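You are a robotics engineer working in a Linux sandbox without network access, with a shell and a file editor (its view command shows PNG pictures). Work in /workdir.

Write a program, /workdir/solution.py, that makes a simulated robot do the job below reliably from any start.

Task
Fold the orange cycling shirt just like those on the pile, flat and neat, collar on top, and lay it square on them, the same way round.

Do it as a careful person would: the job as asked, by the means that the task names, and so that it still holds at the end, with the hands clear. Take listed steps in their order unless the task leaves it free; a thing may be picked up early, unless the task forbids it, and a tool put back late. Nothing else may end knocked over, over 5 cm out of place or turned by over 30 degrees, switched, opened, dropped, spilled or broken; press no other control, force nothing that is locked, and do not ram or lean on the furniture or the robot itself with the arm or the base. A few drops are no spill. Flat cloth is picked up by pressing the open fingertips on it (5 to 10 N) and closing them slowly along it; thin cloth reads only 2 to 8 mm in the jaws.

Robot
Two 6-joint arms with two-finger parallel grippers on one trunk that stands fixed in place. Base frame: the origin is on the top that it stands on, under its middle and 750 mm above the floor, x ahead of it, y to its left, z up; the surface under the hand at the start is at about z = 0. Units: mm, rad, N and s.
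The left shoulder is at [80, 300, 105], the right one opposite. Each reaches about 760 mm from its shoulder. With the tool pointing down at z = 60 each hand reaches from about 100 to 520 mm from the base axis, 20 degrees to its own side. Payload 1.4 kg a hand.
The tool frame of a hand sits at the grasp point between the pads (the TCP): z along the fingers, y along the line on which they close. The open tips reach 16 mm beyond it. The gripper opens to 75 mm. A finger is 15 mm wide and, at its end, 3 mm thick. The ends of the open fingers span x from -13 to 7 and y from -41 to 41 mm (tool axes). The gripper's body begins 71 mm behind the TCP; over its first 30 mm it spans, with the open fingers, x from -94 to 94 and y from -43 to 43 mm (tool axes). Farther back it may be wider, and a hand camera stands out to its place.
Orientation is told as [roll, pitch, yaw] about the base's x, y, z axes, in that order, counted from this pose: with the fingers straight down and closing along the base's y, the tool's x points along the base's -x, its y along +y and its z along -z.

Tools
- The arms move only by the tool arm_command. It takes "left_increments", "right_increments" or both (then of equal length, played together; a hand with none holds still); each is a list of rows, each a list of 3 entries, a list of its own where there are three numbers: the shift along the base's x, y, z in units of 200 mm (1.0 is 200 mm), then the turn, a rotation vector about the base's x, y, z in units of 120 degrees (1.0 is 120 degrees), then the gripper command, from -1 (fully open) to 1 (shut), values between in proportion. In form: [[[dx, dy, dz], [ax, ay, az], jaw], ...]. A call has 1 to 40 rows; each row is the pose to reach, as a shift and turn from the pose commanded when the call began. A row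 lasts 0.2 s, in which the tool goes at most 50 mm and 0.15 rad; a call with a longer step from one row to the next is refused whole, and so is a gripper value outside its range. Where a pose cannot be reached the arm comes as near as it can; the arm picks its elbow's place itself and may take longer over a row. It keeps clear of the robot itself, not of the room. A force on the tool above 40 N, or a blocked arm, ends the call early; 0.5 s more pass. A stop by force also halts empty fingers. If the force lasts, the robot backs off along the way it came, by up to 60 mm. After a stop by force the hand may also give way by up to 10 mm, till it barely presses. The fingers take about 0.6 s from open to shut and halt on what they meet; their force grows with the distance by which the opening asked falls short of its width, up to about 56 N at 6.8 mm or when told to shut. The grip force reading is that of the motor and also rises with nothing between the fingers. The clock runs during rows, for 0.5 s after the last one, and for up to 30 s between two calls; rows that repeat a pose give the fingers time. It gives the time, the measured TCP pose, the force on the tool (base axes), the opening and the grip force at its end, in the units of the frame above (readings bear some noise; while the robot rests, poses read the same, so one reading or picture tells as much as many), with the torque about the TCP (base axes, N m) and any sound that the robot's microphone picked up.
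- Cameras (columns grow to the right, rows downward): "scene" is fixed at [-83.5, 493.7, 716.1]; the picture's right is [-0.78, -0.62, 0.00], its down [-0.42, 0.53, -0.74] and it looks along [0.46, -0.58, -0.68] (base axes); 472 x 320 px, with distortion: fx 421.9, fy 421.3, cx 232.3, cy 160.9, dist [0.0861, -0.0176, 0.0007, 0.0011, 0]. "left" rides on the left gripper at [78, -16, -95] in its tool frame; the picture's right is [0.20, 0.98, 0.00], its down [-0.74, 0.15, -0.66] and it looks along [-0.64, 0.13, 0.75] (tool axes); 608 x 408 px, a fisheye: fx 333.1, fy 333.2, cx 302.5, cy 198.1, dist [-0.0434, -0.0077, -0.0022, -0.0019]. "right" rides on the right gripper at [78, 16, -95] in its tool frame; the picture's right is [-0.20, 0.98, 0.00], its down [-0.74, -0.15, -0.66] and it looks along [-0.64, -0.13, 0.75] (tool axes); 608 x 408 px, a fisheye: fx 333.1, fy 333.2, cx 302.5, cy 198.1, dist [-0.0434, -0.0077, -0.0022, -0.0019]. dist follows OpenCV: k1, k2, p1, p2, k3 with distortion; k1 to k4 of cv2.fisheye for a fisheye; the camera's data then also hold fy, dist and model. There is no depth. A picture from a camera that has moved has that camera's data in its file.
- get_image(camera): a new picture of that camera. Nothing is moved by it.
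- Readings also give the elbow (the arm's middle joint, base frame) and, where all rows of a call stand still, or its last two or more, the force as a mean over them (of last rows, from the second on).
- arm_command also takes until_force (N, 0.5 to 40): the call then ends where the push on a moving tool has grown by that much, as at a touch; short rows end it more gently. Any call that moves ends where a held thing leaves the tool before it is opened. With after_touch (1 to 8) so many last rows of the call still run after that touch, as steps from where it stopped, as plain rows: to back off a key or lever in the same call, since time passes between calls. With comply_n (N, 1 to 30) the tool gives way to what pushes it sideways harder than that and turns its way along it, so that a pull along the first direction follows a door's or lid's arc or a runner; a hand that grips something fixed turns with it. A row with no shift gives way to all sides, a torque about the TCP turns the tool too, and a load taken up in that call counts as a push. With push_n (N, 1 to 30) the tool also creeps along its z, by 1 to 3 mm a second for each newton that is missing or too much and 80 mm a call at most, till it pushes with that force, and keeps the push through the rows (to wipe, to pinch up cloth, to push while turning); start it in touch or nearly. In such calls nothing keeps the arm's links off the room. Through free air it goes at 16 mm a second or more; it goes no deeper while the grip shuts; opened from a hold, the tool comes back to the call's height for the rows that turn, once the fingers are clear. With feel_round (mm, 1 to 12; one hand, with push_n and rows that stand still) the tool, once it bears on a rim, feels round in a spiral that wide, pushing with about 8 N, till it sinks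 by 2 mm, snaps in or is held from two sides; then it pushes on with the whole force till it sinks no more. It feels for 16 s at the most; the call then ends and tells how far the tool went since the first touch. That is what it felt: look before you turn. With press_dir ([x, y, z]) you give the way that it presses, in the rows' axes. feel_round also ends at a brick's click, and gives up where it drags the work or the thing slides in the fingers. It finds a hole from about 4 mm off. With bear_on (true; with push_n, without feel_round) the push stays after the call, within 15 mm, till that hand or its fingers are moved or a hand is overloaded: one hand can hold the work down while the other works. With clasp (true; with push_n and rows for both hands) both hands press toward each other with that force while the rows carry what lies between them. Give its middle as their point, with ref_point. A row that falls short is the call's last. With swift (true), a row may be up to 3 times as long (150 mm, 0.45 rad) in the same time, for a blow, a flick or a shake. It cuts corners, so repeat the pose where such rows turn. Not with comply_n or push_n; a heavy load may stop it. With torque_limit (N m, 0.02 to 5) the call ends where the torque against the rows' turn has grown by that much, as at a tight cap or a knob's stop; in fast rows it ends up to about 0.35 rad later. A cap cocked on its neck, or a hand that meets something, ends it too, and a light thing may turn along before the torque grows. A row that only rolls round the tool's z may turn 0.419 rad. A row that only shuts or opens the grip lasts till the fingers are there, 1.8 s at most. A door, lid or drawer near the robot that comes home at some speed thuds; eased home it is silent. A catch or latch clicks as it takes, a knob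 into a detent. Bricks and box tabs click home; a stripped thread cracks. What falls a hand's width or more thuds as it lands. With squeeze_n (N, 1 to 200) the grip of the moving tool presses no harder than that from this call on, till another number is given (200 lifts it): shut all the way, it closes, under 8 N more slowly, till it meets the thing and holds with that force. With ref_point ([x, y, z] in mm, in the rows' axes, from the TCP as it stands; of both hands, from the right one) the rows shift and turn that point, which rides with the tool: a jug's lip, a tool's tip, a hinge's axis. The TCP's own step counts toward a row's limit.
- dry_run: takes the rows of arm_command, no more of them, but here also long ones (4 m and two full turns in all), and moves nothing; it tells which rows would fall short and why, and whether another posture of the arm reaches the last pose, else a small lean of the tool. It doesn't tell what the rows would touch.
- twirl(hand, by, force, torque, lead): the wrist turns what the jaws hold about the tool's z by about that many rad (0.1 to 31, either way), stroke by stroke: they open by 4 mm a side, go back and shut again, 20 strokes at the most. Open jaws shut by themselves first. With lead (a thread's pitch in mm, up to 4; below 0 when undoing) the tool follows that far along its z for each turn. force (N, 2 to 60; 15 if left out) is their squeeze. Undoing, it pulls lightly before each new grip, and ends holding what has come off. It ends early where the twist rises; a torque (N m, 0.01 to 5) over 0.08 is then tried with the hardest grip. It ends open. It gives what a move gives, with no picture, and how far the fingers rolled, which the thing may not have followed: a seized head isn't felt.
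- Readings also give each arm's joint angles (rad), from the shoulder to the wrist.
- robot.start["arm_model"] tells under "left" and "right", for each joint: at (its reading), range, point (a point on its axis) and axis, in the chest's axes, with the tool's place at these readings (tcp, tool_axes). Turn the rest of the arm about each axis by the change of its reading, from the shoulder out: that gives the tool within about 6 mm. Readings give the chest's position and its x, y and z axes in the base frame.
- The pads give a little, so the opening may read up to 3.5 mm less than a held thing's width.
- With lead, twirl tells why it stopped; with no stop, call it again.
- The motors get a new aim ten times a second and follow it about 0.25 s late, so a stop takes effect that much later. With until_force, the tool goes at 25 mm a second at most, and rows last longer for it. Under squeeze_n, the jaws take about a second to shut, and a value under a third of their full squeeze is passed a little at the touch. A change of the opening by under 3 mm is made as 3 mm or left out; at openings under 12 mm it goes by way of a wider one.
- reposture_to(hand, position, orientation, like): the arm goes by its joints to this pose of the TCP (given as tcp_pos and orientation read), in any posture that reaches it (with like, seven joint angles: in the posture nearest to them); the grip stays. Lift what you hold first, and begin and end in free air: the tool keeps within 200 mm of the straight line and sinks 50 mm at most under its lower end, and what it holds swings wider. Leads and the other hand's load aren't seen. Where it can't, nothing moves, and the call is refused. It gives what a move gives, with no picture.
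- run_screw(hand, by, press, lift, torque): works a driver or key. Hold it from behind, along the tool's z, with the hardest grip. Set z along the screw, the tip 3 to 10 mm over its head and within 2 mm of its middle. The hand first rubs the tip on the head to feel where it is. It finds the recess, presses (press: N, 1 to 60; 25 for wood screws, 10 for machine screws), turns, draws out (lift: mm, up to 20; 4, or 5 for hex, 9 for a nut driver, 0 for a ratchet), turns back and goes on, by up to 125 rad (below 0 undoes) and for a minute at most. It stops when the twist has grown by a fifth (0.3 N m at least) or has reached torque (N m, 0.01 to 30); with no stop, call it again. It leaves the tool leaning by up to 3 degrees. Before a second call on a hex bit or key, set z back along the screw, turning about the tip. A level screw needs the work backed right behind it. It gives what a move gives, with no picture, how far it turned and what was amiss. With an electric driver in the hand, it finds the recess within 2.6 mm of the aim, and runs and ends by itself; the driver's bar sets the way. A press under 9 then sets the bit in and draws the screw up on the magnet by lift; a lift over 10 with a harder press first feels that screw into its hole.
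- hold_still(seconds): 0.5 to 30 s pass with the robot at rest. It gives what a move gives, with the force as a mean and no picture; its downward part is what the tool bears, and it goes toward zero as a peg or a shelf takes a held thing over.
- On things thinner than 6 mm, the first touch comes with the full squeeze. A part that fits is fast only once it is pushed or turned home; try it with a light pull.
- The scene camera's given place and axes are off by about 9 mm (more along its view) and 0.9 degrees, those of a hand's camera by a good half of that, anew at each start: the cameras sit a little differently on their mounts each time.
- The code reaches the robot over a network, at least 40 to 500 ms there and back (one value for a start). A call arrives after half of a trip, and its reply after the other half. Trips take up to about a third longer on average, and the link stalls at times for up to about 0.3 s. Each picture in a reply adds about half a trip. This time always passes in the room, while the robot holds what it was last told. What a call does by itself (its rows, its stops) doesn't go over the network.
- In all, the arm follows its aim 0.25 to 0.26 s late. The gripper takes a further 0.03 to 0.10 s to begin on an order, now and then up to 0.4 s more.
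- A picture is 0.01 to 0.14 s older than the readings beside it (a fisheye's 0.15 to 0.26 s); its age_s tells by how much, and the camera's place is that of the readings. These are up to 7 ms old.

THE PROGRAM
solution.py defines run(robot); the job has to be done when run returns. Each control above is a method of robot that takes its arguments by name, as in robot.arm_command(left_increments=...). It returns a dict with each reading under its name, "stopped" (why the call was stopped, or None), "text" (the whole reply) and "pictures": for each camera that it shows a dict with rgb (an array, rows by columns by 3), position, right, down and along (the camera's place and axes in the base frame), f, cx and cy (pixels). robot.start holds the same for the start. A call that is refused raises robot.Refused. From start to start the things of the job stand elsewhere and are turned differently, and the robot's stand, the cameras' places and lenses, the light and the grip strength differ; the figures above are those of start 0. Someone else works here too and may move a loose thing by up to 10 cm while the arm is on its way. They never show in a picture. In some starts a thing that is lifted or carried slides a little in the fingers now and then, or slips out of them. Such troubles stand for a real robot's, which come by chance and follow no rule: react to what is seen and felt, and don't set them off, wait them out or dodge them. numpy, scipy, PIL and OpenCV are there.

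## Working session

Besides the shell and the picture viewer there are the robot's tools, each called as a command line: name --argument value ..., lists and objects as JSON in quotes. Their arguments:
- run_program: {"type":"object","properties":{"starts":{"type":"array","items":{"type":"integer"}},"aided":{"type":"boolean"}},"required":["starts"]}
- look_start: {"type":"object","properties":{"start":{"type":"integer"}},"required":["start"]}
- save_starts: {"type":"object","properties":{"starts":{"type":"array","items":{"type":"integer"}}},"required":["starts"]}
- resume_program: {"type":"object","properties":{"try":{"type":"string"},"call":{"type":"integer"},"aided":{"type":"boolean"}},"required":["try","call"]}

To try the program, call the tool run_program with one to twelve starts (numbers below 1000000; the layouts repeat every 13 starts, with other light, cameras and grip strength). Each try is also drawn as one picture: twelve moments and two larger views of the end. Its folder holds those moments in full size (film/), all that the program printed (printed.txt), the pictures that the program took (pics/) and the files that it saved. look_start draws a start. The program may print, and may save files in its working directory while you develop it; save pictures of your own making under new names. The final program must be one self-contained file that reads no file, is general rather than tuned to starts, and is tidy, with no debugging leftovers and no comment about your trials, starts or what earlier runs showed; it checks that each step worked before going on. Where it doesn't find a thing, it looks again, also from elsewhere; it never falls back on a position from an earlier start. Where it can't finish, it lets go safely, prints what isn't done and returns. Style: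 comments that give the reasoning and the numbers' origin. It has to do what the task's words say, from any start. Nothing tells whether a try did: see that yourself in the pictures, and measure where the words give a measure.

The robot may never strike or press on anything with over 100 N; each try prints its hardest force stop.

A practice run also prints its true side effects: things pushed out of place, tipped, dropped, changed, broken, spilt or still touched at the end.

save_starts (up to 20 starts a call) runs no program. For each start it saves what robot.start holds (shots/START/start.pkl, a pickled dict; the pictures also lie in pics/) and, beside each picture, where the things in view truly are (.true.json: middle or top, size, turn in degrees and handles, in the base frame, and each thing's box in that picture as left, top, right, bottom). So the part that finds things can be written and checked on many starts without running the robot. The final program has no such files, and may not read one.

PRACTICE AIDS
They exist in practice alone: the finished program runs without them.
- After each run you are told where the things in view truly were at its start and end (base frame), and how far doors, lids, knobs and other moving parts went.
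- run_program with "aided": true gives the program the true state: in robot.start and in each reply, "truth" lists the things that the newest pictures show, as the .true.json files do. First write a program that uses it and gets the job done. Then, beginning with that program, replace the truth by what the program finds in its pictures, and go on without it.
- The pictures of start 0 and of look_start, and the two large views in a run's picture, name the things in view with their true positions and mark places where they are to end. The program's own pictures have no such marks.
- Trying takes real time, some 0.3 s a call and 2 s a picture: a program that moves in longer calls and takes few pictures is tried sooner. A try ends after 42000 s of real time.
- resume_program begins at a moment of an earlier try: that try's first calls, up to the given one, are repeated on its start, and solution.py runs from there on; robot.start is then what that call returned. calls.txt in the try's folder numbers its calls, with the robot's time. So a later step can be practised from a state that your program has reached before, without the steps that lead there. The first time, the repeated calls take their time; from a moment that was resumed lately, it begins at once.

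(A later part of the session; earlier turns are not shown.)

```bash
cd /workdir && sed -n 833,1290p solution.py
```

```text
# ---------------------------------------------------------------- handling cloth

PINCH_FORCE = 10    # the upper end of the force with which flat cloth is to be picked up
SLIDE_FORCE = 8     # the pads then hold the cloth far better than the table does
EMPTY = 0.5         # jaws that hold nothing read less than this
ONE_PLY = 1.75      # one ply, doubled by the pinch, reads up to 1.6 in the jaws and slips easily
TOO_THICK = 14      # the folded shirt reads 8 at most, so more than this is something else
HALF_SPAN = 58      # two hands that lean 22 degrees apart can pinch twice this from each other


def arc(start, end, headings, height, z_end, shares, bulge=(0, 0)):
    """Goals that turn a flap over, at these shares of the way and at its end. Cloth does not stretch,
    so the height must keep the tips inside the half circle about the crease."""
    return [aim_at(start + (end - start) * f + np.sin(np.pi * f) * np.asarray(bulge),
                   10 + (z_end - 10) * f + (height - (10 + z_end) / 2) * np.sin(np.pi * f)**0.8,
                   headings[0] + (headings[1] - headings[0]) * f) for f in (*shares, 1.0)]


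def flat(shifts):
    """Shifts along the table, in three dimensions."""
    return np.pad(np.atleast_2d(shifts), ((0, 0), (0, 1)))


def lowered(step, z):
    """The step with its fingertips at this height, unless they are lower."""
    return shifted(step, [[0, 0, min(0, z - arm.tip(q)[0][2])] for arm, q in step.items()])


def amend(ways, i, shifts):
    for arm, q in shifted(step_of(ways, i), flat(shifts)).items():
        ways[arm][i] = q


def pressing(step, newtons):
    return {arm: arm.pressed(q, newtons) for arm, q in step.items()}


def aimed(arms):
    return {arm: arm.aimed_posture() for arm in arms}


def holding(arms, least=EMPTY, most=np.inf):
    return all(arm.opening < 5 and least < arm.read("finger_gap") < most for arm in arms)


def hover(grips, opening):
    """Brings the open fingertips 55 mm over their grips. Of two hands, the higher one goes first."""
    over = shifted(grips, [0, 0, 55], True)
    high = shifted(over, [0, 0, 55])
    for arm in sorted(grips, key=lambda arm: -arm.tip()[0][2]):
        arm.travel(high[arm], opening=opening)
    if move(through(over), 40, opening):
        raise Trouble("a hand could not get down to the table")


def set_down(grips):
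    """Lowers the fingertips till they touch. Returns by how much each is higher than planned."""
    depths = np.array([[0, 0, arm.tip(q)[0][2] - arm.lowest(q) - 4] for arm, q in grips.items()])
    # The table may be 10 mm higher than the readings have it, so the last 21 mm go at a third of the speed.
    high, low = (shifted(grips, depths + [0, 0, z], True) for z in (21, 0))
    move({arm: np.linspace(high[arm], low[arm], 5) for arm in grips}, 16, touching=True)
    return [[0, 0, arm.tip()[0][2] - arm.tip(q)[0][2]] for arm, q in grips.items()]


def pinch(grips, opening, least):
    """Presses the hovering fingertips on the cloth, closes them slowly and lifts a little. Tells
    whether each hand has cloth, thicker than `least`, and nothing else."""
    touch = shifted(grips, set_down(grips), True)
    # A slight tremor in the force keeps the joints from sticking.
    rows = through(*(pressing(touch, PINCH_FORCE + 0.6 * (-1)**i) for i in range(15)))
    move(rows, 16, [opening, *np.linspace(opening, 0, 13), 0], touching=True)
    if not holding(grips, most=TOO_THICK):
        return False
    move(through(shifted(grips, [0, 0, 24], True)), 14, 0)
    return holding(grips, least)


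def rise(arms):
    """Up to 120 mm at least, from where a quick move clears the pile; two hands also draw apart."""
    now = aimed(arms)
    tips = np.array([arm.tip(q)[0] for arm, q in now.items()])
    up = np.outer(np.maximum(45, 120 - tips[:, 2]), [0, 0, 1])
    move(through(shifted(now, up / 2), shifted(now, up + (tips - tips.mean(0)) * [0.25, 0.25, 0])), 35)


def let_go(arms, forward=(0, 0), opening=30, iron=0):
    """Opens while moving on by `forward`, half the opening or more, so that no finger rakes the flap
    back, strokes it flat for another `iron` mm and rises."""
    now, forward = aimed(arms), at(forward, 0)
    clear = forward + iron * unit(forward)
    steps = [shifted(now, by) for by in (forward / 2, forward, clear, clear + [0, 0, 14], clear + [0, 0, 54])]
    move(through(*steps), 15, [opening / 2] + [opening] * 4)
    low, high = steps[-2:]
    # A fingertip may be caught in a hem or cuff and take it up, which shows when the jaws shut. The
    # hands then go down again, open wide and draw out along their fingers.
    for _ in range(3):
        move(through(high, high, high), 20, 0)
        if not any(holding([arm]) for arm in arms):
            break
        high = shifted(low, [-45 * arm.tip(q)[1][:, 2] for arm, q in low.items()])
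        move(through(low, low, low, low, high), 20, [18, 50, 50, 50, 50])
    rise(arms)


def let_down(arms):
    """Lowers what the hands hold, to just over the pile's height, and lets go."""
    move(through(lowered(aimed(arms), 75)), 25)
    let_go(arms)


def put_back(ways, reached, home=0):
    """Goes back the way the hands came, which lays the cloth as it was, and lets go. Steps up to
    `home` have drawn it along the table; they are not undone, since pushed cloth crumples."""
    if any(holding([arm]) for arm in ways):
        steps = [step_of(ways, i) for i in range(reached, home, -1)]
        move(through(*steps, lowered(step_of(ways, home) if steps else aimed(ways), 14)), 25, 0)
    let_down(ways)


def carry(ways, length, first, last=None, swift=False, home=0, hands=all):
    """Moves held cloth along a part of the ways and says so, or else puts it back: if the way is
    barred, or if it is no longer held by the `hands` needed (all or any)."""
    lead = next(iter(ways))
    for _ in range(3):
        stopped = move({arm: way[first:last] for arm, way in ways.items()}, length, 0, swift=swift)
        held = hands(holding([arm]) for arm in ways)
        if held and not stopped:
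            return True
        first += int(np.argmin([np.linalg.norm(lead.tip(q)[0] - lead.tip()[0]) for q in ways[lead][first:last]]))
        if not held:
            break
    put_back(ways, first, home)
    return False


def displacement(arm, expected, z):
    """How far the cloth's edges round a hovering hand lie from the expected ones, as its own camera
    sees them, or None if they are not there at all."""
    seen = arm.picture().edges_near(arm.tip()[0][:2], 120, z)[::3]
    if len(seen) < 12:
        return None
    tree = cKDTree(expected)
    # The small second term keeps the shift along a straight edge, which cannot be seen, at zero.
    # Counting from 100 makes the solver's relative nudges 1 mm, about the edge points' spacing.
    fit = least_squares(lambda d: np.r_[tree.query(seen - d + 100)[0], 0.3 * (d - 100)], [100.0, 100.0],
                        loss="cauchy", f_scale=4, diff_step=0.01)
    return fit.x - 100 if np.median(fit.fun[:-2]) < 5 and np.linalg.norm(fit.x - 100) < 28 else None


def trailed(arms, collar, outline):
    """Where the strip's collar end has trailed to, as each hand's own camera sees it: a frame for
    each hand, or None. `outline` is that end's edge, in the frame `collar` where it is expected."""
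    seen = [collar.local(arm.picture().edges_near(collar.world([-10, 0]), 170, 4))[::3] for arm in arms]
    seen, tree = [points[points[:, 0] < 95] for points in seen], cKDTree(outline)

    def frames(x):
        return [Frame(x[:2] + own, x[2]) for own in x[3:].reshape(2, 2)]

    def misfit(x):
        # The strip swings about its hem, 400 mm away, and the cameras disagree by a few mm only.
        return np.r_[np.concatenate([tree.query(f.local(points))[0] for f, points in zip(frames(x), seen)]),
                     0.1 * x[0], 0.2 * (x[1] + 400 * x[2]), 0.8 * x[3:]]

    fits = [least_squares(lambda x: misfit(x - 100), 100 + np.r_[u, v, -v / 400, 0, 0, 0, 0], loss="cauchy", f_scale=4,
                          diff_step=[0.01, 0.01, 5e-5] + [0.01] * 4, x_scale=[1, 1, 0.01, 1, 1, 1, 1], max_nfev=30)
            for u in (-15, 15) for v in (-25, 0, 25)]
    fit = min(fits, key=lambda fit: fit.cost)
    if np.sum(fit.fun[:-6] < 4) <= 25 or np.abs(fit.x[:2] - 100).max() >= 55:
        return None
    return [collar.moved(f.origin, f.angle) for f in frames(fit.x - 100)]


def jaw_turn(arm, places, angles):
    """By how much the jaws must be turned off these bearings to pinch at these places. They have to be
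    level, so a far hand can only lean about the line on which they close, and only with its wrist
    outward. It reaches 460 mm upright and, with that line across its reach, 85 mm more."""
    needed = np.arcsin(np.clip((arm.reach(places) - 460) / 85, 0, 1))
    off = arm.side * wrap(angles - bearing((places - arm.base).T))
    return arm.side * np.where(needed > 0, np.clip(needed - off, 0, np.pi / 2), 0)


# ---------------------------------------------------------------- making room

def placed(shape, origins, angles):
    """The shape's points for each of these origins and angles; a shape for each will do too."""
    c, s = np.cos(angles)[:, None], np.sin(angles)[:, None]
    u, v = np.moveaxis(np.asarray(shape, float), -1, 0)
    return origins[:, None] + np.stack([c * u - s * v, s * u + c * v], -1)


def only(frame):
    return frame.origin[None], np.array([frame.angle])


def walked(frame, kinds, share):
    """Where the strip is after a share of these slides: the u at which it is pressed, the u about
    which it turns, how far it is drawn along and by how much it turns."""
    _, pivot, far, by = kinds.T
    by = share * by
    ahead = share * far * np.sinc(by / 2 / np.pi) * toward(frame.angle + by / 2)
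    shifts = np.outer(frame.axes[0], pivot) + ahead - pivot * toward(frame.angle + by)
    return frame.origin + shifts.T, frame.angle + by


def pushed(pile, frame, kinds, share, gap):
    """Where the pile is after a share of these pushes (bearing in its frame, length, curvature), and
    the fingertips `gap` behind it. They slip along its side, so it only goes ahead, like a cart."""
    way, far, bend = kinds.T
    by = share * far * bend
    origins = frame.origin + (share * far * np.sinc(by / 2 / np.pi) * toward(frame.angle + way + by / 2)).T
    # Friction resists a curve with the force times 6000 mm^2 (between the values for a slab that bears
    # evenly and at its corners) times the curvature; the fingertips stand that far off the middle.
    depth = np.where(np.abs(np.cos(way)) > 0.5, pile.length, pile.width) / 2 + 10 + gap
    tips = placed(np.c_[-depth, -6000 * bend][:, None], origins, frame.angle + way + by)[:, 0]
    return origins, frame.angle + by, tips


def best_move(frame, kinds, outcomes, cost):
    """The first of the one or two moves of these kinds that lead where `cost` is least, their own
    effort included, or None if it is best to stay."""
    plans = [(cost(*only(frame))[0], None)]
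    ends, turns, efforts = outcomes(frame)
    for kind, end, angle, effort, left in zip(kinds, ends, turns, efforts, cost(ends, turns)):
        if np.isfinite(effort):
            then_ends, then_turns, then = outcomes(Frame(end, angle))
            plans.append((effort + min(left, 12 + (then + cost(then_ends, then_turns)).min()), kind))
    return min(plans, key=lambda p: p[0])[1]


# ---------------------------------------------------------------- the job

# The sides' creases, outward from the pile's edge. The turn of the cloth uses up some 10 mm of them.
# The hem spreads by up to 25 mm a side while the shirt hangs, so it is aimed narrower, to stay hidden,
# but no narrower than two hands need to pinch it side by side.
CREASE_AT_SHOULDER, CREASE_AT_HEM = 16, -28
HEM_DEPTH = 20      # the grips lie so far in from the hem: half the opening of 30, and 5 to stay out of it
HEM_SHORT = 28      # the pinched cloth unrolls when let go, so the hands stop so far short of the collar
HEM_IRON = 24       # and stroke on for that length
FOLD_OPENING = 44   # wide enough for one fingertip to stand beyond the fold, so that all layers are taken
FOLD_TAKEN = 33     # the shirt's length that is in and beyond the jaws when they hold the fold
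FOOT_ROOM = 42      # the hanging hem splays out by up to 35 mm, and must pass the pile's edge
FOOT_SHIFT = -2     # the hanging shirt's foot lies so many mm to the left of its grips' middle


class Job:
    def __init__(self, robot):
        self.robot = robot
        left, right = self.arms = [Arm(robot, hand) for hand in HANDS]
        left.other, right.other = right, left
        self.last = None        # the arm that last worked alone
        self.shirt = self.frame = self.outline = None   # the orange shirt's cut, its frame and its edge as last seen
        self.packet = self.pile = self.table = None
        self.home = None        # where the pile stood, once it has been pushed
        self.doubted = False

    # ------------------------------------------------------------ choosing arms

    def alone(self, arm):
        arm.other.park()
        self.last = arm
        return arm

    def one_hand(self, choices, level=1, flipping=0):
        """The way of the arm that goes through one of these lists of goals with least strain."""
        plans = [plan({arm: goals}, level, flipping) for arm in self.arms for goals in choices
                 if max(arm.reach(goal.tip[:2]) for goal in goals) < 700]
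        ways, cost = min(plans, key=lambda p: p[1] - 3 * (self.last in p[0]), default=(None, np.inf))
        if cost > 60:
            raise Trouble("neither hand reaches the place")
        self.alone(*ways)
        return ways

    def two_hands(self, goals):
        """Both arms' ways through two lists of goals side by side, the left one first."""
        ways, cost = plan(dict(zip(self.arms, goals)))
        if cost > 75:
            raise Trouble("the two hands do not reach the place together")
        return ways

    def strain(self, u, origins, angles, far, near=220):
        """By how many mm two hands side by side, at this u in each of these frames, are outside the zone
        where they hardly need to lean: not too far, nor too near their own bases, the other arm's base or
        the mast, and with the right arm not swung outward."""
        grips = np.moveaxis(placed([(u, 70), (u, -70)], origins, angles), 1, 0)
        x, y = (grips[1] - self.arms[1].base).T
        excess = [-y - 0.1 * x]
        for arm, grip in zip(self.arms, grips):
            excess += [arm.reach(grip) - far, near - arm.reach(grip), near - 30 - arm.other.reach(grip),
                       near - 50 - np.hypot(*grip.T)]
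        return np.linalg.norm(np.maximum(excess, 0), axis=0)

    def nearest_reach(self, points):
        return np.min([arm.reach(points) for arm in self.arms], axis=0)

    # ------------------------------------------------------------ looking

    def look(self, region, side=0):
        arm = min(self.arms, key=lambda arm: arm.reach(region.mean(0)) - 120 * (arm is self.last))
        return self.alone(arm).look(region, side)

    def other_side(self):
        """The side to which the last hand's wrist is not rolled, for a view from elsewhere."""
        return -np.sign(self.last.posture()[5])

    def find_shirt(self, hint):
        """A view of the flat shirt and its rough frame, from over the hint or else from elsewhere."""
        for middle in [hint] + [(350, y) for y in (0, -280, 280)]:
            view = self.look(ring(middle, 250))
            points = view.flat_outline()
            if len(points) > 200:
                frame, misfit = find_flat_shirt(points)
                if misfit < 25:
                    return view, frame
        raise Trouble("the orange shirt was not found")

    def survey(self):
        """Measures the flat shirt, and by it the arms' errors, then the pile and the table."""
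        views = [View(self.robot.start["pictures"][arm.hand], arm) for arm in self.arms]
        seen = np.vstack([view.flat_outline() for view in views])
        hint = np.clip(np.median(seen, axis=0), [330, -260], [430, 260]) if len(seen) else (350, 0)
        for _ in range(3):
            view, frame = self.find_shirt(hint)
            views.append(view)
            outline = frame.world(along_line(Shirt().outline, 60))
            # Three views for each arm, with the wrist rolled to either side and as it is in a pinch,
            # tell the joints' errors apart.
            for arm in (view.arm, view.arm.other):
                self.alone(arm)
                if arm is not view.arm:
                    views.append(arm.look(outline))
                side, middle = self.other_side(), frame.world([200, 0]) - arm.base
                out = np.clip((np.linalg.norm(middle) - 420) / 400, 0, 0.6)
                arm.travel(np.array([-arm.side * bearing(middle), 0.1 + out, 1.5 - out, 1.43, np.pi / 2, 0]))
                views += [arm.picture(), arm.look(outline, side)]
            self.frame, self.shirt, misfit = calibrate(views, frame)
            if misfit < 2:
                break
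            # The views disagree, as they do if someone has moved the shirt in between.
            views = []
            for arm in self.arms:
                arm.offsets, arm.mount = np.zeros((2, 6))
        else:
            raise Trouble("the orange shirt does not lie flat and still")
        self.find_pile(views)
        self.table = Table(views, self.pile)

    def find_pile(self, views):
        """Looks where the views hint at a pile, then all over the table, and adds its views to them."""
        places, tried = [(300, y) for y in (0, 250, -250, 480, -480)] + [(500, y) for y in (200, -200)], []
        least = 2 * Packet.THICKNESS
        for _ in range(10):
            hints = [np.median(view.on_plane(rays, 30), axis=0) for view in views[::-1] if view.shut
                     for rays, _ in pile_edges(view) if len(rays) > 100]
            fresh = [np.array(p, float) for p in hints + places if p[0] > 120 and self.nearest_reach(p) < 560
                     and all(np.linalg.norm(p - old) > 60 for old in tried)]
            if not fresh:
                break
            tried.append(fresh[0])
            views.append(self.look(ring(fresh[0], 190)))
            first = see_pile(views[-1], least)
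            if not first:
                continue
            views.append(self.last.look(ring(first.frame.origin, 170), self.other_side()))
            second = see_pile(views[-1], least)
            self.pile = second and see_pile(views[-1], pile_height(views[-2:], (first, second), self.shirt))
            if self.pile:
                for arm in self.arms:
                    arm.pile = self.pile
                return
        raise Trouble("the pile of folded shirts was not found")

    def watch_pile(self):
        """Brings the pile's frame up to date, if need be by a wider view and one from elsewhere."""
        side = 0
        for radius in (170, 280, 280):
            view = self.look(ring(self.pile.frame.origin, radius), side)
            seen = see_pile(view, self.pile.height)
            # Nobody turns it round, so one that seems to be is partly covered.
            if seen and abs(self.pile.frame.seen(seen.frame)[1]) < np.pi / 2:
                self.pile.frame = seen.frame
                return
            side = self.other_side()
        raise Trouble("the pile is no longer to be seen")

    def see_shirt(self, region, z):
        """Finds the whole outline of the orange cloth, if need be by a wider view from elsewhere."""
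        side, middle = 0, region.mean(0)
        region = region - middle
        for wider in (1, 1.2, 1.6):
            view = self.look(middle + wider * region, side)
            edge = view.shirt_edge()
            if edge is not None:
                rays, own, _ = edge
                self.outline = view.on_plane(rays[own], z)
                if own.mean() > 0.8 or wider > 1.5:
                    return view
                middle = (self.outline.min(0) + self.outline.max(0)) / 2
            side = self.other_side()
        raise Trouble("the orange shirt is no longer to be seen")

    def watch_shirt(self, folded):
        """Brings the shirt's frame up to date by the edges that stay in place when these sides are
        folded: the collar, the middle of the hem and any other side."""
        half, length = self.shirt.half, self.shirt.length
        across = [0] + [side * (150 if side in folded else 260) for side in (1, -1)]
        view = self.see_shirt(self.frame.world([(u, v) for u in (-30, 120, 280, length + 20) for v in across]), 4)
        marks = [along_line(np.vstack([half[3::-1], half[1:4] * [1, -1]]), 3),
                 along_line([(length, -60), (length, 60)], 6)]
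        marks += [along_line(half[4:] * [1, side], 25) for side in (1, -1) if side not in folded]
        self.frame = follow(self.frame, np.vstack(marks), self.outline, view)

    def watch_packet(self):
        """Measures the folded shirt anew. Its edge lies 9 mm over what it rests on."""
        view = self.see_shirt(ring(self.packet.frame.origin, 170), self.packet.height + 9)
        self.packet = refit_packet(self.outline, self.packet)
        return view

    def check_packet(self):
        self.watch_packet()
        if max(abs(self.packet.length - self.pile.length), abs(self.packet.width - self.pile.width)) > 60:
            raise Trouble("the shirt has not the shape of a folded one")

    # ------------------------------------------------------------ pinching and sliding

    def take(self, ways, opening, expected, z, shares, least=ONE_PLY):
        """Pinches the cloth at the start of the ways, or else leaves it and says so. Each hand first
        makes up for what its camera and its readings show it to be off, and by these shares of that
        in the next steps."""
        grips = step_of(ways, 0)
        hover(grips, opening)
        seen = [displacement(arm, expected, z) for arm in grips]
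        # Someone may have moved the cloth. If a fresh look has just confirmed its place, that counts.
        self.doubted = all(shift is None for shift in seen) and not self.doubted
        if self.doubted:
            rise(ways)
            return False
        shifts = np.array([(0 if shift is None else shift) + limit((arm.tip(q)[0] - arm.tip()[0])[:2], 10)
                           for shift, (arm, q) in zip(seen, grips.items())])
        grips = shifted(grips, flat(shifts), True)
        for arm, q in grips.items():
            ways[arm][0] = q
        for i, share in enumerate(shares, 1):
            amend(ways, i, share * shifts)
        move(through(shifted(grips, [0, 0, 32], True)), 30)
        if pinch(grips, opening, least):
            return True
        move(through(shifted(grips, [0, 0, 12])), 14)
        let_go(ways, opening=opening)
        return False

    def slide(self, paths, z, jaw_angles):
        """Slides the cloth with two wide-open fingertips pressed on it, through the frames of one of
        these paths and with the jaws at one of these angles to them."""
        ways = self.one_hand([[aim_at(f.origin, z, f.angle + angle) for f in path]
                              for path in paths for angle in jaw_angles], len(paths[0]))
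        (arm, way), = ways.items()
        hover({arm: way[0]}, 74)
        higher = set_down({arm: way[0]})
```

View /workdir/runs/040_start132/film.png

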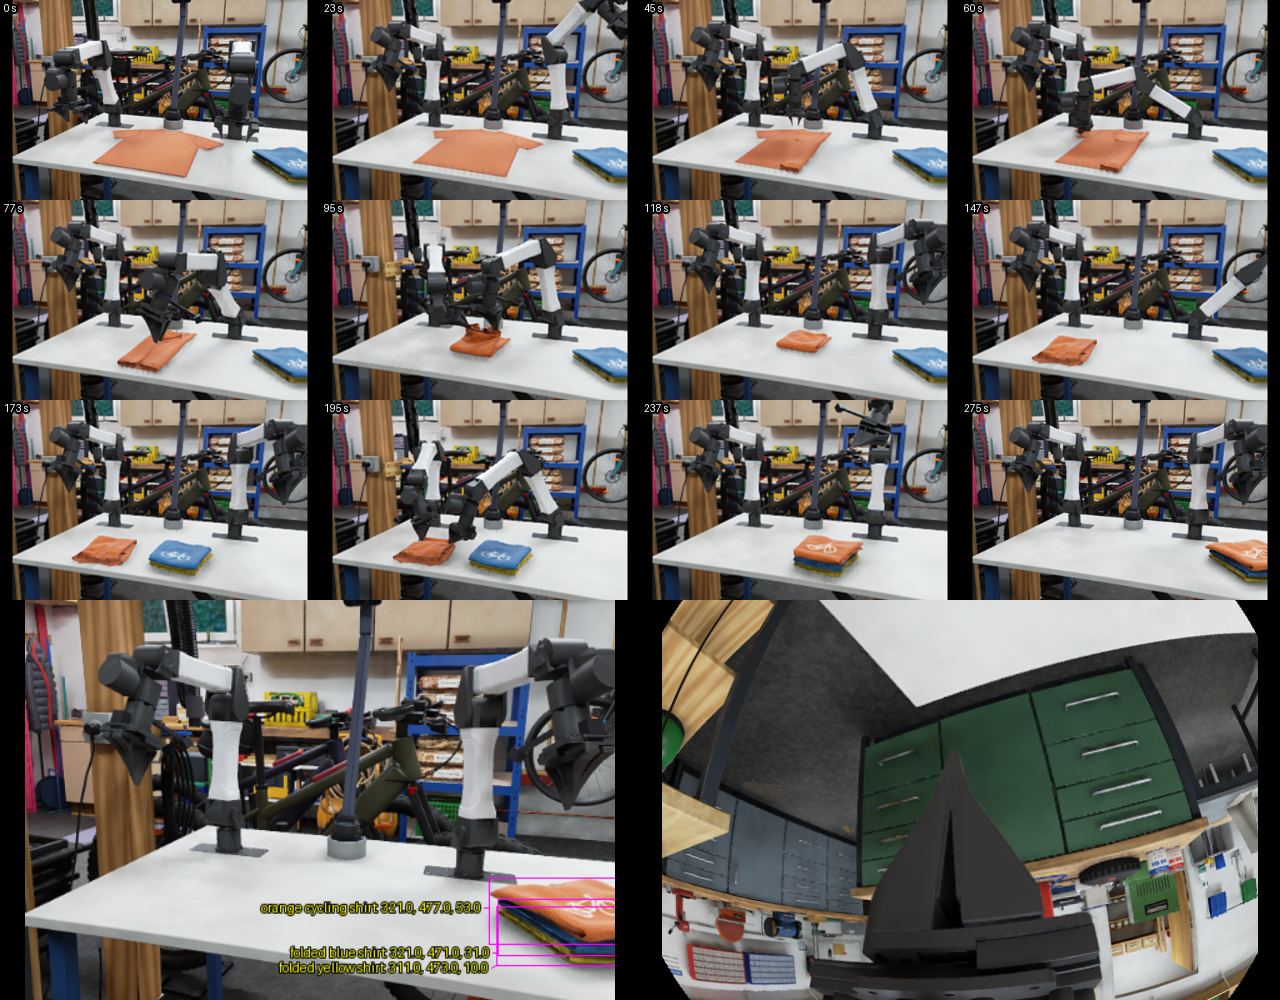

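```bash
cd /workdir && sed -n 1290,1701p solution.py
```

```text
        higher = set_down({arm: way[0]})
        steps = [shifted({arm: q}, higher, True) for q in way]
        move(through(*(pressing(step, SLIDE_FORCE) for step in steps[:1] + steps)), 16, touching=True)
        # The soft wrist trails its aim; making up for that at the end brings the load to its goal.
        (tip, tool), (wanted, wanted_tool) = arm.tip(), arm.tip(steps[-1][arm])
        goal = Goal(wanted + at(limit((wanted - tip)[:2], 25), 0),
                    2 * bearing(wanted_tool[:, 1]) - bearing(tool[:, 1]), wanted_tool[:, 2])
        move(through(pressing(solve({arm: goal}, steps[-1], True)[0], SLIDE_FORCE)), 10, touching=True)
        here = {arm: arm.posture()}
        move(through(pressing(here, SLIDE_FORCE / 2), shifted(here, [0, 0, 25]), shifted(here, [0, 0, 110])), 30)

    # ------------------------------------------------------------ folding the sides

    def fold_sleeve(self, side, along):
        """Pinches a sleeve, so far along from its cuff's middle, and swings it and the shirt's side
        over the back."""
        f, cuff = self.frame, self.shirt.cuff * [1, side]
        inward = -side * normal(unit(cuff[1] - cuff[0]))
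        crease = np.array([(0, side * (self.pile.width / 2 + CREASE_AT_SHOULDER)),
                           (self.shirt.length, side * (self.pile.width / 2 + CREASE_AT_HEM))])
        held = cuff.mean(0) + 20 * inward + along * unit(cuff[1] - cuff[0])
        # The pinch gathers 22 mm of cloth, so the hand stops that short of its grip's mirror image.
        back = mirror(held + inward, *crease) - mirror(held, *crease)
        target = mirror(held, *crease) + 22 * back
        heading = f.angle + bearing(inward)
        # A low, quick arc that bows toward the hem throws the side over instead of lifting the body.
        goals = arc(f.world(held), f.world(target), (heading, heading + wrap(bearing(-back) - bearing(inward))),
                    0.58 * np.linalg.norm(target - held) / 2, 14, (0.15, 0.4, 0.65, 0.88), 15 * f.axes[0])
        ways = self.one_hand([[aim_at(f.world(held), 2, heading)] + goals])
        if (self.take(ways, 30, f.world(along_line(self.shirt.outline, 1)), 4, (1, 0.5))
                and carry(ways, 125, 1, -1, True) and carry(ways, 20, len(goals))):
            let_go(ways, -15 * back @ f.axes, 24, 20)

    def fold_sides(self):
        folded = []
        for side in (1, -1):
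            for along in (0, 0, 14, -14):
                self.fold_sleeve(side, along)
                self.watch_shirt(folded + [side])
                # Even the unfolded body, without its sleeve, would reach 75 mm beyond the pile's edge.
                if (side * self.frame.local(self.outline)[:, 1]).max() < self.pile.width / 2 + 50:
                    break
                self.watch_shirt(folded)
            else:
                raise Trouble("a sleeve could not be folded in")
            folded.append(side)

    # ------------------------------------------------------------ folding the hem

    def hem_strain(self, origins, angles):
        """`strain` for folding a strip whose collar lies so, and how far the hands then best draw it
        away from the robot between pinching its hem and folding. Held cloth lets them lean more."""
        hem, pulls = self.shirt.length - HEM_DEPTH, np.arange(10, 111, 10)
        later = [self.strain(hem + pull, origins, angles, 590) + 0.05 * pull
                 + self.strain(pull + HEM_SHORT - 20 - HEM_IRON, origins, angles, 540, 190) for pull in pulls]
        askew = sum(np.abs(jaw_turn(arm, placed([(hem, arm.side * 70)], origins, angles)[:, 0], angles))
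                    for arm in self.arms)
        return (self.strain(hem, origins, angles, 510) + 25 * askew + np.min(later, axis=0),
                pulls[np.argmin(later, axis=0)])

    def walk_strip(self):
        """Takes a step toward a free place where both hands reach both ends of the strip, if that is
        worth it, and says so. Slid by its middle the strip would buckle, so it is swung and drawn by
        one end at a time, about the place where the table's friction lets it turn of itself."""
        length = self.shirt.length
        corners = box(length + 10, self.pile.width + 8) + [length / 2 - 8, 0]
        edge = along_line(np.vstack([corners, corners[:1]]), 45)
        kinds = np.array([(press, pivot, np.sign(press - pivot) * far, by) for press, pivot in ((120, 350), (310, 78))
                          for far in range(0, 161, 20) for by in np.radians(np.arange(-45, 46, 5))])

        def outcomes(frame):
            fine = self.nearest_reach(frame.world(kinds[:, :1] * [1, 0])) < 490
            for share in (0.35, 0.7, 1):
                ends, turns = walked(frame, kinds, share)
                points = placed(edge, ends, turns)
                fine &= (self.table.margin(points).min(1) > 0) & (self.pile.distance(points).min(1) > 25)
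                # The mast and the arms' bases are about 35 mm in radius.
                fine &= np.minimum(self.nearest_reach(points), np.linalg.norm(points, axis=-1)).min(1) > 55
            return ends, turns, np.where(fine, 28 + 0.04 * np.abs(kinds[:, 2]) + 20 * np.abs(kinds[:, 3]), np.inf)

        def cost(origins, angles):
            room = self.pile.distance(placed(edge, origins, angles)).min(1)
            return self.hem_strain(origins, angles)[0] + np.maximum(50 - room, 0)

        kind = best_move(self.frame, kinds, outcomes, cost)
        if kind is None:
            return False
        path = [Frame(*(x[0] for x in walked(self.frame, kind[None], share))) for share in np.linspace(0, 1, 5)]
        self.slide([[frame.moved([kind[0], 0]) for frame in path]], 4, (0, 0.5, -0.5, np.pi / 2))
        self.frame = path[-1]
        return True

    def hem_goals(self):
        """The hands' goals for the half fold, the collar's frame and how far it gets drawn along. A
        slide may leave the strip bent, so each end is measured for itself."""
        u, length = self.frame.local(self.outline)[:, 0], self.shirt.length
        collar = square_up(self.outline[u < 0.55 * length], self.frame)
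        collar = collar.moved([end_at(collar.local(self.outline), 0, -1), 0])
        hem = square_up(self.outline[u > 0.55 * length], self.frame.moved([length - 20, 0]))
        local = hem.local(self.outline)
        half = max(width_of(local[u > 0.55 * length]) / 2 - 19, HALF_SPAN)
        pull = self.hem_strain(*only(collar))[1][0]
        slack = 5       # of the pull goes into straightening the strip
        grips = [hem.world([end_at(local, arm.side * half, 1) - HEM_DEPTH, arm.side * half]) for arm in self.arms]
        goals = []
        for arm, grip in zip(self.arms, grips):
            askew = float(jaw_turn(arm, grip, hem.angle))
            # Closing along the strip, the inner finger has itself drawn it on by half the opening.
            own = hem.local(grip)[0] - hem.local(grips)[:, 0].mean() + 15 * (1 - np.cos(askew))
            drawn, target = collar.world([(collar.local(grips)[:, 0].mean() + own + pull, arm.side * half),
                                          (pull - slack + HEM_SHORT, arm.side * half)])
            # Turning the flap over mirrors a pinch that is askew.
            headings = collar.angle + askew, collar.angle - askew
            goals.append([aim_at(grip, 2, hem.angle + askew),
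                          aim_at(drawn - (pull - 3) * collar.axes[0], 24, headings[0]), aim_at(drawn, 22, headings[0]),
                          *arc(drawn, target, headings, length / 4, 18, (0.1, 0.3, 0.55, 0.8, 0.93))])
        return goals, collar, pull - slack

    def fold_in_half(self, least):
        """Pinches the hem by its corners, draws the strip straight and lays the hem on the shoulders.
        Tells whether it got so far."""
        goals, collar, drawn = self.hem_goals()
        ways, outline = self.two_hands(goals), collar.local(self.outline)
        if not (self.take(ways, 30, self.outline, 4, (1, 1, 1, 0.7, 0.4), least)
                and carry(ways, 20, 1, 3, home=2)):
            return False
        self.frame = collar = collar.moved([drawn, 0])
        # A corner that drops from here on would stay turned over if the other went back, so that goes on.
        if not carry(ways, 35, 3, 7, home=2, hands=any):
            return False
        # Just short of the shoulders, the hands look where those have got to.
        frames = trailed(self.arms, collar, outline[outline[:, 0] < 150])
        if frames:
            for i in (7, 8):
                tips = [arm.tip(ways[arm][i])[0][:2] for arm in self.arms]
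                amend(ways, i, [f.world(collar.local(tip)) - tip for f, tip in zip(frames, tips)])
            collar = frames[0]
        if not carry(ways, 20, 7, home=2, hands=any):
            return False
        let_go(ways, -15 * collar.axes[0], 18, HEM_IRON)
        self.packet = Packet(collar.moved([self.shirt.length / 4, 0]), self.pile.length, self.pile.width)
        return True

    def fold_hem(self):
        # The strip's top ply wraps the others, so it will do if three pinches have got no more.
        for least in (ONE_PLY, ONE_PLY, ONE_PLY, EMPTY, EMPTY, EMPTY):
            for _ in range(4):
                if not self.walk_strip():
                    break
                self.watch_shirt((1, -1))
            if self.fold_in_half(least):
                return self.check_packet()
            self.watch_shirt((1, -1))
        raise Trouble("the hem could not be pinched")

    # ------------------------------------------------------------ moving the pile

    def lay_strain(self, origins, angles):
        """`strain` over a pile that stands so, from where the hands let go to where they come down."""
        half = self.pile.length / 2
        return self.strain(half - 25, origins, angles, 505) + self.strain(-half - FOOT_ROOM, origins, angles, 500, 195)

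    def pile_in_reach(self):
        """Leaning makes up for this much strain, which is better than to disturb the pile."""
        return self.lay_strain(*only(self.pile.frame))[0] < 110

    def best_push(self, cost, shirt):
        """The push that best brings the pile toward a place that `cost` finds good, on the table and
        clear of the shirt if one is given, or None if the pile is best left alone."""
        pile = self.pile
        kinds = np.array(list(itertools.product(np.arange(4) * np.pi / 2, np.r_[30:120:15, 120:400:30],
                                                np.arange(-3, 4) / 1000)))

        def outcomes(frame):
            fine = np.ones(len(kinds), bool)
            for share, gap in ((0, 30), (0.5, 0), (1, 0)):
                ends, turns, tips = pushed(pile, frame, kinds, share, gap)
                corners = placed(box(pile.length, pile.width), ends, turns)
                fine &= (self.nearest_reach(tips) > 210) & (self.nearest_reach(tips) < 540)
                fine &= self.table.margin(corners).min(1) > (0 if share else -10)
                if shirt:
                    fine &= (shirt.distance(corners).min(1) > 25) & (shirt.distance(ends) > pile.width / 2 + 25)
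                    fine &= shirt.distance(tips) > 60
            return ends, turns, np.where(fine, 8 + 0.04 * kinds[:, 1] + 1500 * np.abs(kinds[:, 2]), np.inf)

        return best_move(pile.frame, kinds, outcomes, cost)

    def push_pile(self, kind):
        """Pushes the pile by its lowest shirt's edge. The fingertips must stay under the bulge of that
        edge and yet off the table, whose height reads up to 8 mm differently from place to place. So
        the push goes in legs of 150 mm at most, and each begins by feeling for the table."""
        pile, legs = self.pile, int(np.ceil(kind[1] / 150))
        goals, frames = [], []
        for leg, (part, gap) in itertools.product(range(legs), ((0, 30), (0, 12), (0.5, 0), (1, 0))):
            (end,), (angle,), (tip,) = pushed(pile, pile.frame, kind[None], (leg + part) / legs, gap)
            ahead = toward(angle + kind[0])
            goals.append(aim_at(tip, 0, bearing(ahead) - np.pi / 2, 0.4 * ahead))
            frames.append(Frame(end, angle))
        # The fingers' edge on the camera's side is the steep one; the other would shove the upper shirts.
        ways = self.one_hand([goals], len(goals), 40)
        (arm, way), = ways.items()
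        hover(shifted(step_of(ways, 0), [0, 0, 25]), 74)
        for i, (q, frame) in enumerate(zip(way, frames)):
            step = {arm: q}
            if i % 4 == 0:
                move(through(pressing(shifted(step, set_down(step), True), 6)), 16, touching=True)
                lift = height = np.clip(arm.lowest(), -10, 12) + Packet.THICKNESS / 4
                # Joint friction leaves a rising hand some 9 mm under its aim.
                move(through(shifted(step, [0, 0, height + 12], True)), 16)
                continue
            pile.frame = frame
            raised = shifted(step, [0, 0, lift + arm.tip(q)[0][2] - arm.lowest(q)], True)
            if move(through(raised), 18, touching=True) or np.linalg.norm((arm.tip()[0] - arm.tip(q)[0])[:2]) > 25:
                break
            lift += np.clip(0.7 * (height - arm.lowest()), -4, 4)
        back = shifted({arm: arm.posture()}, at(-25 * toward(pile.frame.angle + kind[0]), 8))
        move(through(back, shifted(back, [0, 0, 110])), 30)

    def draw_pile_near(self):
        """Brings the pile within both hands' reach, if it is not."""
        for _ in range(5):
            self.watch_pile()
            kind = None if self.pile_in_reach() else self.best_push(self.lay_strain, self.packet)
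            if kind is None:
                return
            self.home = self.home or self.pile.frame
            self.push_pile(kind)
        raise Trouble("the pile could not be brought within reach")

    def put_pile_back(self):
        """Pushes the pile home to within half of the 50 mm allowed, a degree counting as 1.5 mm. With
        the shirt on top, it is followed by that."""
        def away(origins, angles):
            return np.linalg.norm(origins - self.home.origin, axis=1) + 90 * np.abs(wrap(angles - self.home.angle))

        if not self.home:
            return
        stacked, under = self.packet.height > 0, self.packet.frame.seen(self.pile.frame)
        over = self.pile.frame.seen(self.packet.frame)
        for _ in range(5):
            kind = None if away(*only(self.pile.frame))[0] < 26 else self.best_push(away, not stacked and self.packet)
            if kind is None:
                break
            self.push_pile(kind)
            if stacked:
                self.packet.frame = self.pile.frame.moved(*over)
                self.watch_packet()
                self.pile.frame = self.packet.frame.moved(*under)
            else:
                self.watch_pile()
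        shift, turned = self.home.seen(self.pile.frame)
        off, degrees = np.linalg.norm(shift), abs(np.degrees(turned))
        if off > 50 or degrees > 30:
            raise Trouble(f"the pile is {off:.0f} mm and {degrees:.0f} degrees off its place")

    # ------------------------------------------------------------ stacking

    def turning_place(self):
        """A free place where the folded shirt, fold first to the robot, is in both hands' reach."""
        packet = self.packet
        # A far pile will be drawn to the middle, on its own side; the shirt makes room for that.
        pile = self.pile.frame if self.pile_in_reach() else Frame([330, 90 * np.sign(self.pile.frame.origin[1])], 0)
        x, y, angles = (g.ravel() for g in np.meshgrid(np.arange(250, 480, 10), np.arange(-300, 301, 10),
                                                       np.radians(np.arange(-30, 41, 5))))
        origins, radius = np.c_[x, y], np.hypot(packet.length, packet.width) / 2
        room = np.minimum(self.table.margin(origins) + 10, self.pile.distance(origins, pile) - 20)
        cost = (self.strain(-packet.length / 2, origins, angles, 450, 250) + 5 * np.maximum(radius - room, 0)
                + 0.1 * np.linalg.norm(origins - packet.frame.origin, axis=1) + 30 * np.abs(wrap(angles - pile.angle)))
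        return Frame(origins[np.argmin(cost)], angles[np.argmin(cost)] + np.pi)

    def turn_round(self):
        """Turns the folded shirt fold first to the robot. Hanging from there and laid down away from
        the robot, it comes to lie the other side up, as the pile's shirts do."""
        self.watch_pile()
        goal = self.turning_place()
        for _ in range(3):
            start = self.packet.frame
            least = start.seen(goal)[1]
            # It gets to its place first, so as to have room for the rest of the turn.
            self.slide([[start.between(goal, min(1, 1.5 * s), swing * s) for s in np.linspace(0, 1, 7)]
                        for swing in (least, least - 2 * np.pi * np.sign(least)) if abs(swing) < 3.9],
                       6, (np.pi / 2, np.pi / 4, -np.pi / 4, 0))
            self.packet.frame = goal
            self.check_packet()
            shift, turned = goal.seen(self.packet.frame)
            if np.linalg.norm(shift) < 50 and abs(turned) < 0.5:
                return
        raise Trouble("the folded shirt does not slide with the hand")

    def lay_goals(self, deeper):
        """The hands' goals from the fold's corners to their place on the pile: the grip, three upward,
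        three across, one down in front of the pile and six round its near edge. A `deeper` grip lies so
        many mm farther from the fold, and half as many from the side."""
        packet, pile = self.packet, self.pile
        local = packet.frame.local(self.outline)
        across = local[local[:, 0] > local[:, 0].max() - 60, 1]
        middle, half = (across.max() + across.min()) / 2, max(np.ptp(across) / 2 - 23, HALF_SPAN) - deeper / 2
        # With the jaws' middle 8 mm in from the fold, the outer fingertip stands on the table.
        corners = packet.frame.world([(end_at(local, v, 1) - 8 - deeper, v) for v in (middle + half, middle - half)])
        fold = Frame(corners.mean(0), bearing(corners[0] - corners[1]) - np.pi / 2)
        swing = wrap(pile.frame.angle + np.pi - fold.angle)
        hang, edge = packet.length - FOLD_TAKEN - deeper, np.array([-pile.length / 2 - 4, pile.height])
        # A fold that is off square hangs the collar to one side, by 0.7 of what a stiff sheet would.
        skew = 0.7 * wrap(fold.angle - packet.frame.angle)
        aside = FOOT_SHIFT + skew * hang
        top, front, lifted = pile.height + hang + 28, edge[0] - FOOT_ROOM, fold.moved([-0.3 * hang, 0])
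        # The fold rises toward the collar, so that the rest is peeled off the table and not dragged.
        steps = [(fold.between(lifted, s**1.5, 0), 20 + (top - 20) * s) for s in (0.15, 0.55, 1)]
        steps += [(lifted.between(pile.frame.moved([front, aside]), s, swing * s), top) for s in (0.33, 0.67, 1)]
        # Let down on its foot, the shirt would crumple. So it hangs 85 mm down the pile's side and is
        # drawn up over the edge, which keeps it taut and smooths it.
        near, last = hang - 85, np.array([hang - packet.length / 2, pile.height + 12]) - edge
        steps.append((Frame(pile.frame.world([front, aside]), fold.angle + swing), pile.height + near))
        for s in (0.25, 0.45, 0.65, 0.8, 0.92, 1):
            angle, radius = s * np.arctan2(*last), near + (np.linalg.norm(last) - near) * s**1.5
            u, z = edge + radius * np.array([np.sin(angle), np.cos(angle)])
            v = aside + (FOOT_SHIFT / 2 - aside) * s
            steps.append((Frame(pile.frame.world([u, v]), fold.angle + swing - skew * s), z))
        # The hands lean apart and draw the fold 4 mm taut. In the pinch they also lean so that the outer
        # fingertip is lower, by the 6 mm that the pressed packet is thick. Hanging, the sleeves' weight
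        # would swing the sides open; leaning 16 degrees more than in the pinch turns them back in.
        tilt = max(6 - deeper, 0) / FOLD_OPENING
        leans = np.interp(range(len(steps)), (0, 2, 6, 8, 11), (0.45, 0.75, 0.75, 0.65, 0.4))
        return [[aim_at(fold.world([0, side * half]), 2, fold.angle, [-tilt, -0.25 * side] @ fold.axes)]
                + [aim_at(f.world([0, side * (half + 2)]), z, f.angle, -lean * side * f.axes[1], 60)
                   for (f, z), lean in zip(steps, leans)] for side in (-1, 1)]

    def pile_has_moved(self, views):
        """Whether a view shows the pile's edge well outside where it was. The shirt hides much of it,
        and from close by the edge of a pile that was left alone is good to 25 mm only. It is moved by
        100 mm at most, so an edge that lies farther off than both together is something else."""
        pile, misses = self.pile, []
        for view in views:
            edges = [view.on_plane(rays, pile.height - Packet.THICKNESS / 2)
                     for rays, _ in pile_edges(view) if len(rays) > 50]
            misses.append(min((np.percentile(pile.distance(edge), 90) for edge in edges), default=0))
        return any(35 < miss < 125 for miss in misses)

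    def lay(self, deeper):
        """Lifts the folded shirt by the corners of its fold and lays it on the pile, or else leaves it
        where it was. Tells which."""
        packet = self.packet
        ways = self.two_hands(self.lay_goals(deeper))
        if not (self.take(ways, FOLD_OPENING, self.outline, 9, (1, 1, 0.5)) and carry(ways, 28, 1, 4)):
            return False
        # Any way back must lead down from over the collar's place, so as to draw the shirt out flat.
        for i, share in enumerate((0.15, 0.45, 0.65), 1):
            amend(ways, i, -share * (packet.length - FOLD_TAKEN) * packet.frame.axes[0])
        if not carry(ways, 22, 4, 7):
            return False
        if self.pile_has_moved([arm.picture() for arm in self.arms]):
            put_back(ways, 6)
            return False
        if not carry(ways, 18, 7):
            return False
        let_go(ways, 16 * self.pile.frame.axes[0], 34, 16)
        self.packet = Packet(self.pile.frame, packet.length, packet.width, self.pile.height)
        return True

    def overhang(self):
        """By how much the shirt's edges miss the pile's at the most. The pile's outline, which rounds
        off, is 5 mm inside its full size."""
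        pile, local = self.pile, self.pile.frame.local(self.outline)
        ends = [way * end_at(local, v, way) - pile.length / 2 - 5 for way in (-1, 1) for v in (-50, 50)]
        sides = [way * end_at(local[:, ::-1], u, way) - pile.width / 2 - 5 for way in (-1, 1) for u in (-70, 0, 80)]
        return np.abs(ends + sides).max()

    def stack(self):
        # A fingertip may slip off the packet's edge, so further pinches bear more on the cloth.
        for deeper in (0, 5, 5, 10, 10):
            self.draw_pile_near()
            self.check_packet()
            if self.lay(deeper):
                break
        else:
            raise Trouble("the folded shirt could not be lifted")
        self.watch_packet()
        overhang = self.overhang()
        if overhang > 25:       # what the task allows
            raise Trouble(f"the shirt's edge is {overhang:.0f} mm off the pile's")

    def free_hands(self):
        """Lets down whatever a hand still holds and lifts the hands from the table."""
        for arm in self.arms:
            if holding(self.arms):
                let_down(self.arms)
            elif holding([arm]) or arm.tip()[0][2] < 90:
                let_down([arm])

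    def park(self):
        for arm in self.arms:
            arm.park()


def attempt(steps):
    """Runs these steps in turn; if one fails, says what is left undone and why."""
    for i, (_, step) in enumerate(steps):
        try:
            step()
        except Exception as trouble:    # whatever it is, the hands must still be got clear
            print(f"Not done: {', '.join(name for name, _ in steps[i:])} ({trouble}).")
            return


def run(robot):
    job = Job(robot)
    attempt([("finding the shirt and the pile", job.survey), ("folding the sides", job.fold_sides),
             ("folding the hem up", job.fold_hem), ("turning the shirt round", job.turn_round),
             ("laying it square on the pile", job.stack)])
    for step in (("letting go", job.free_hands), ("putting the pile back", job.put_pile_back),
                 ("parking the arms", job.park)):
        attempt([step])
```

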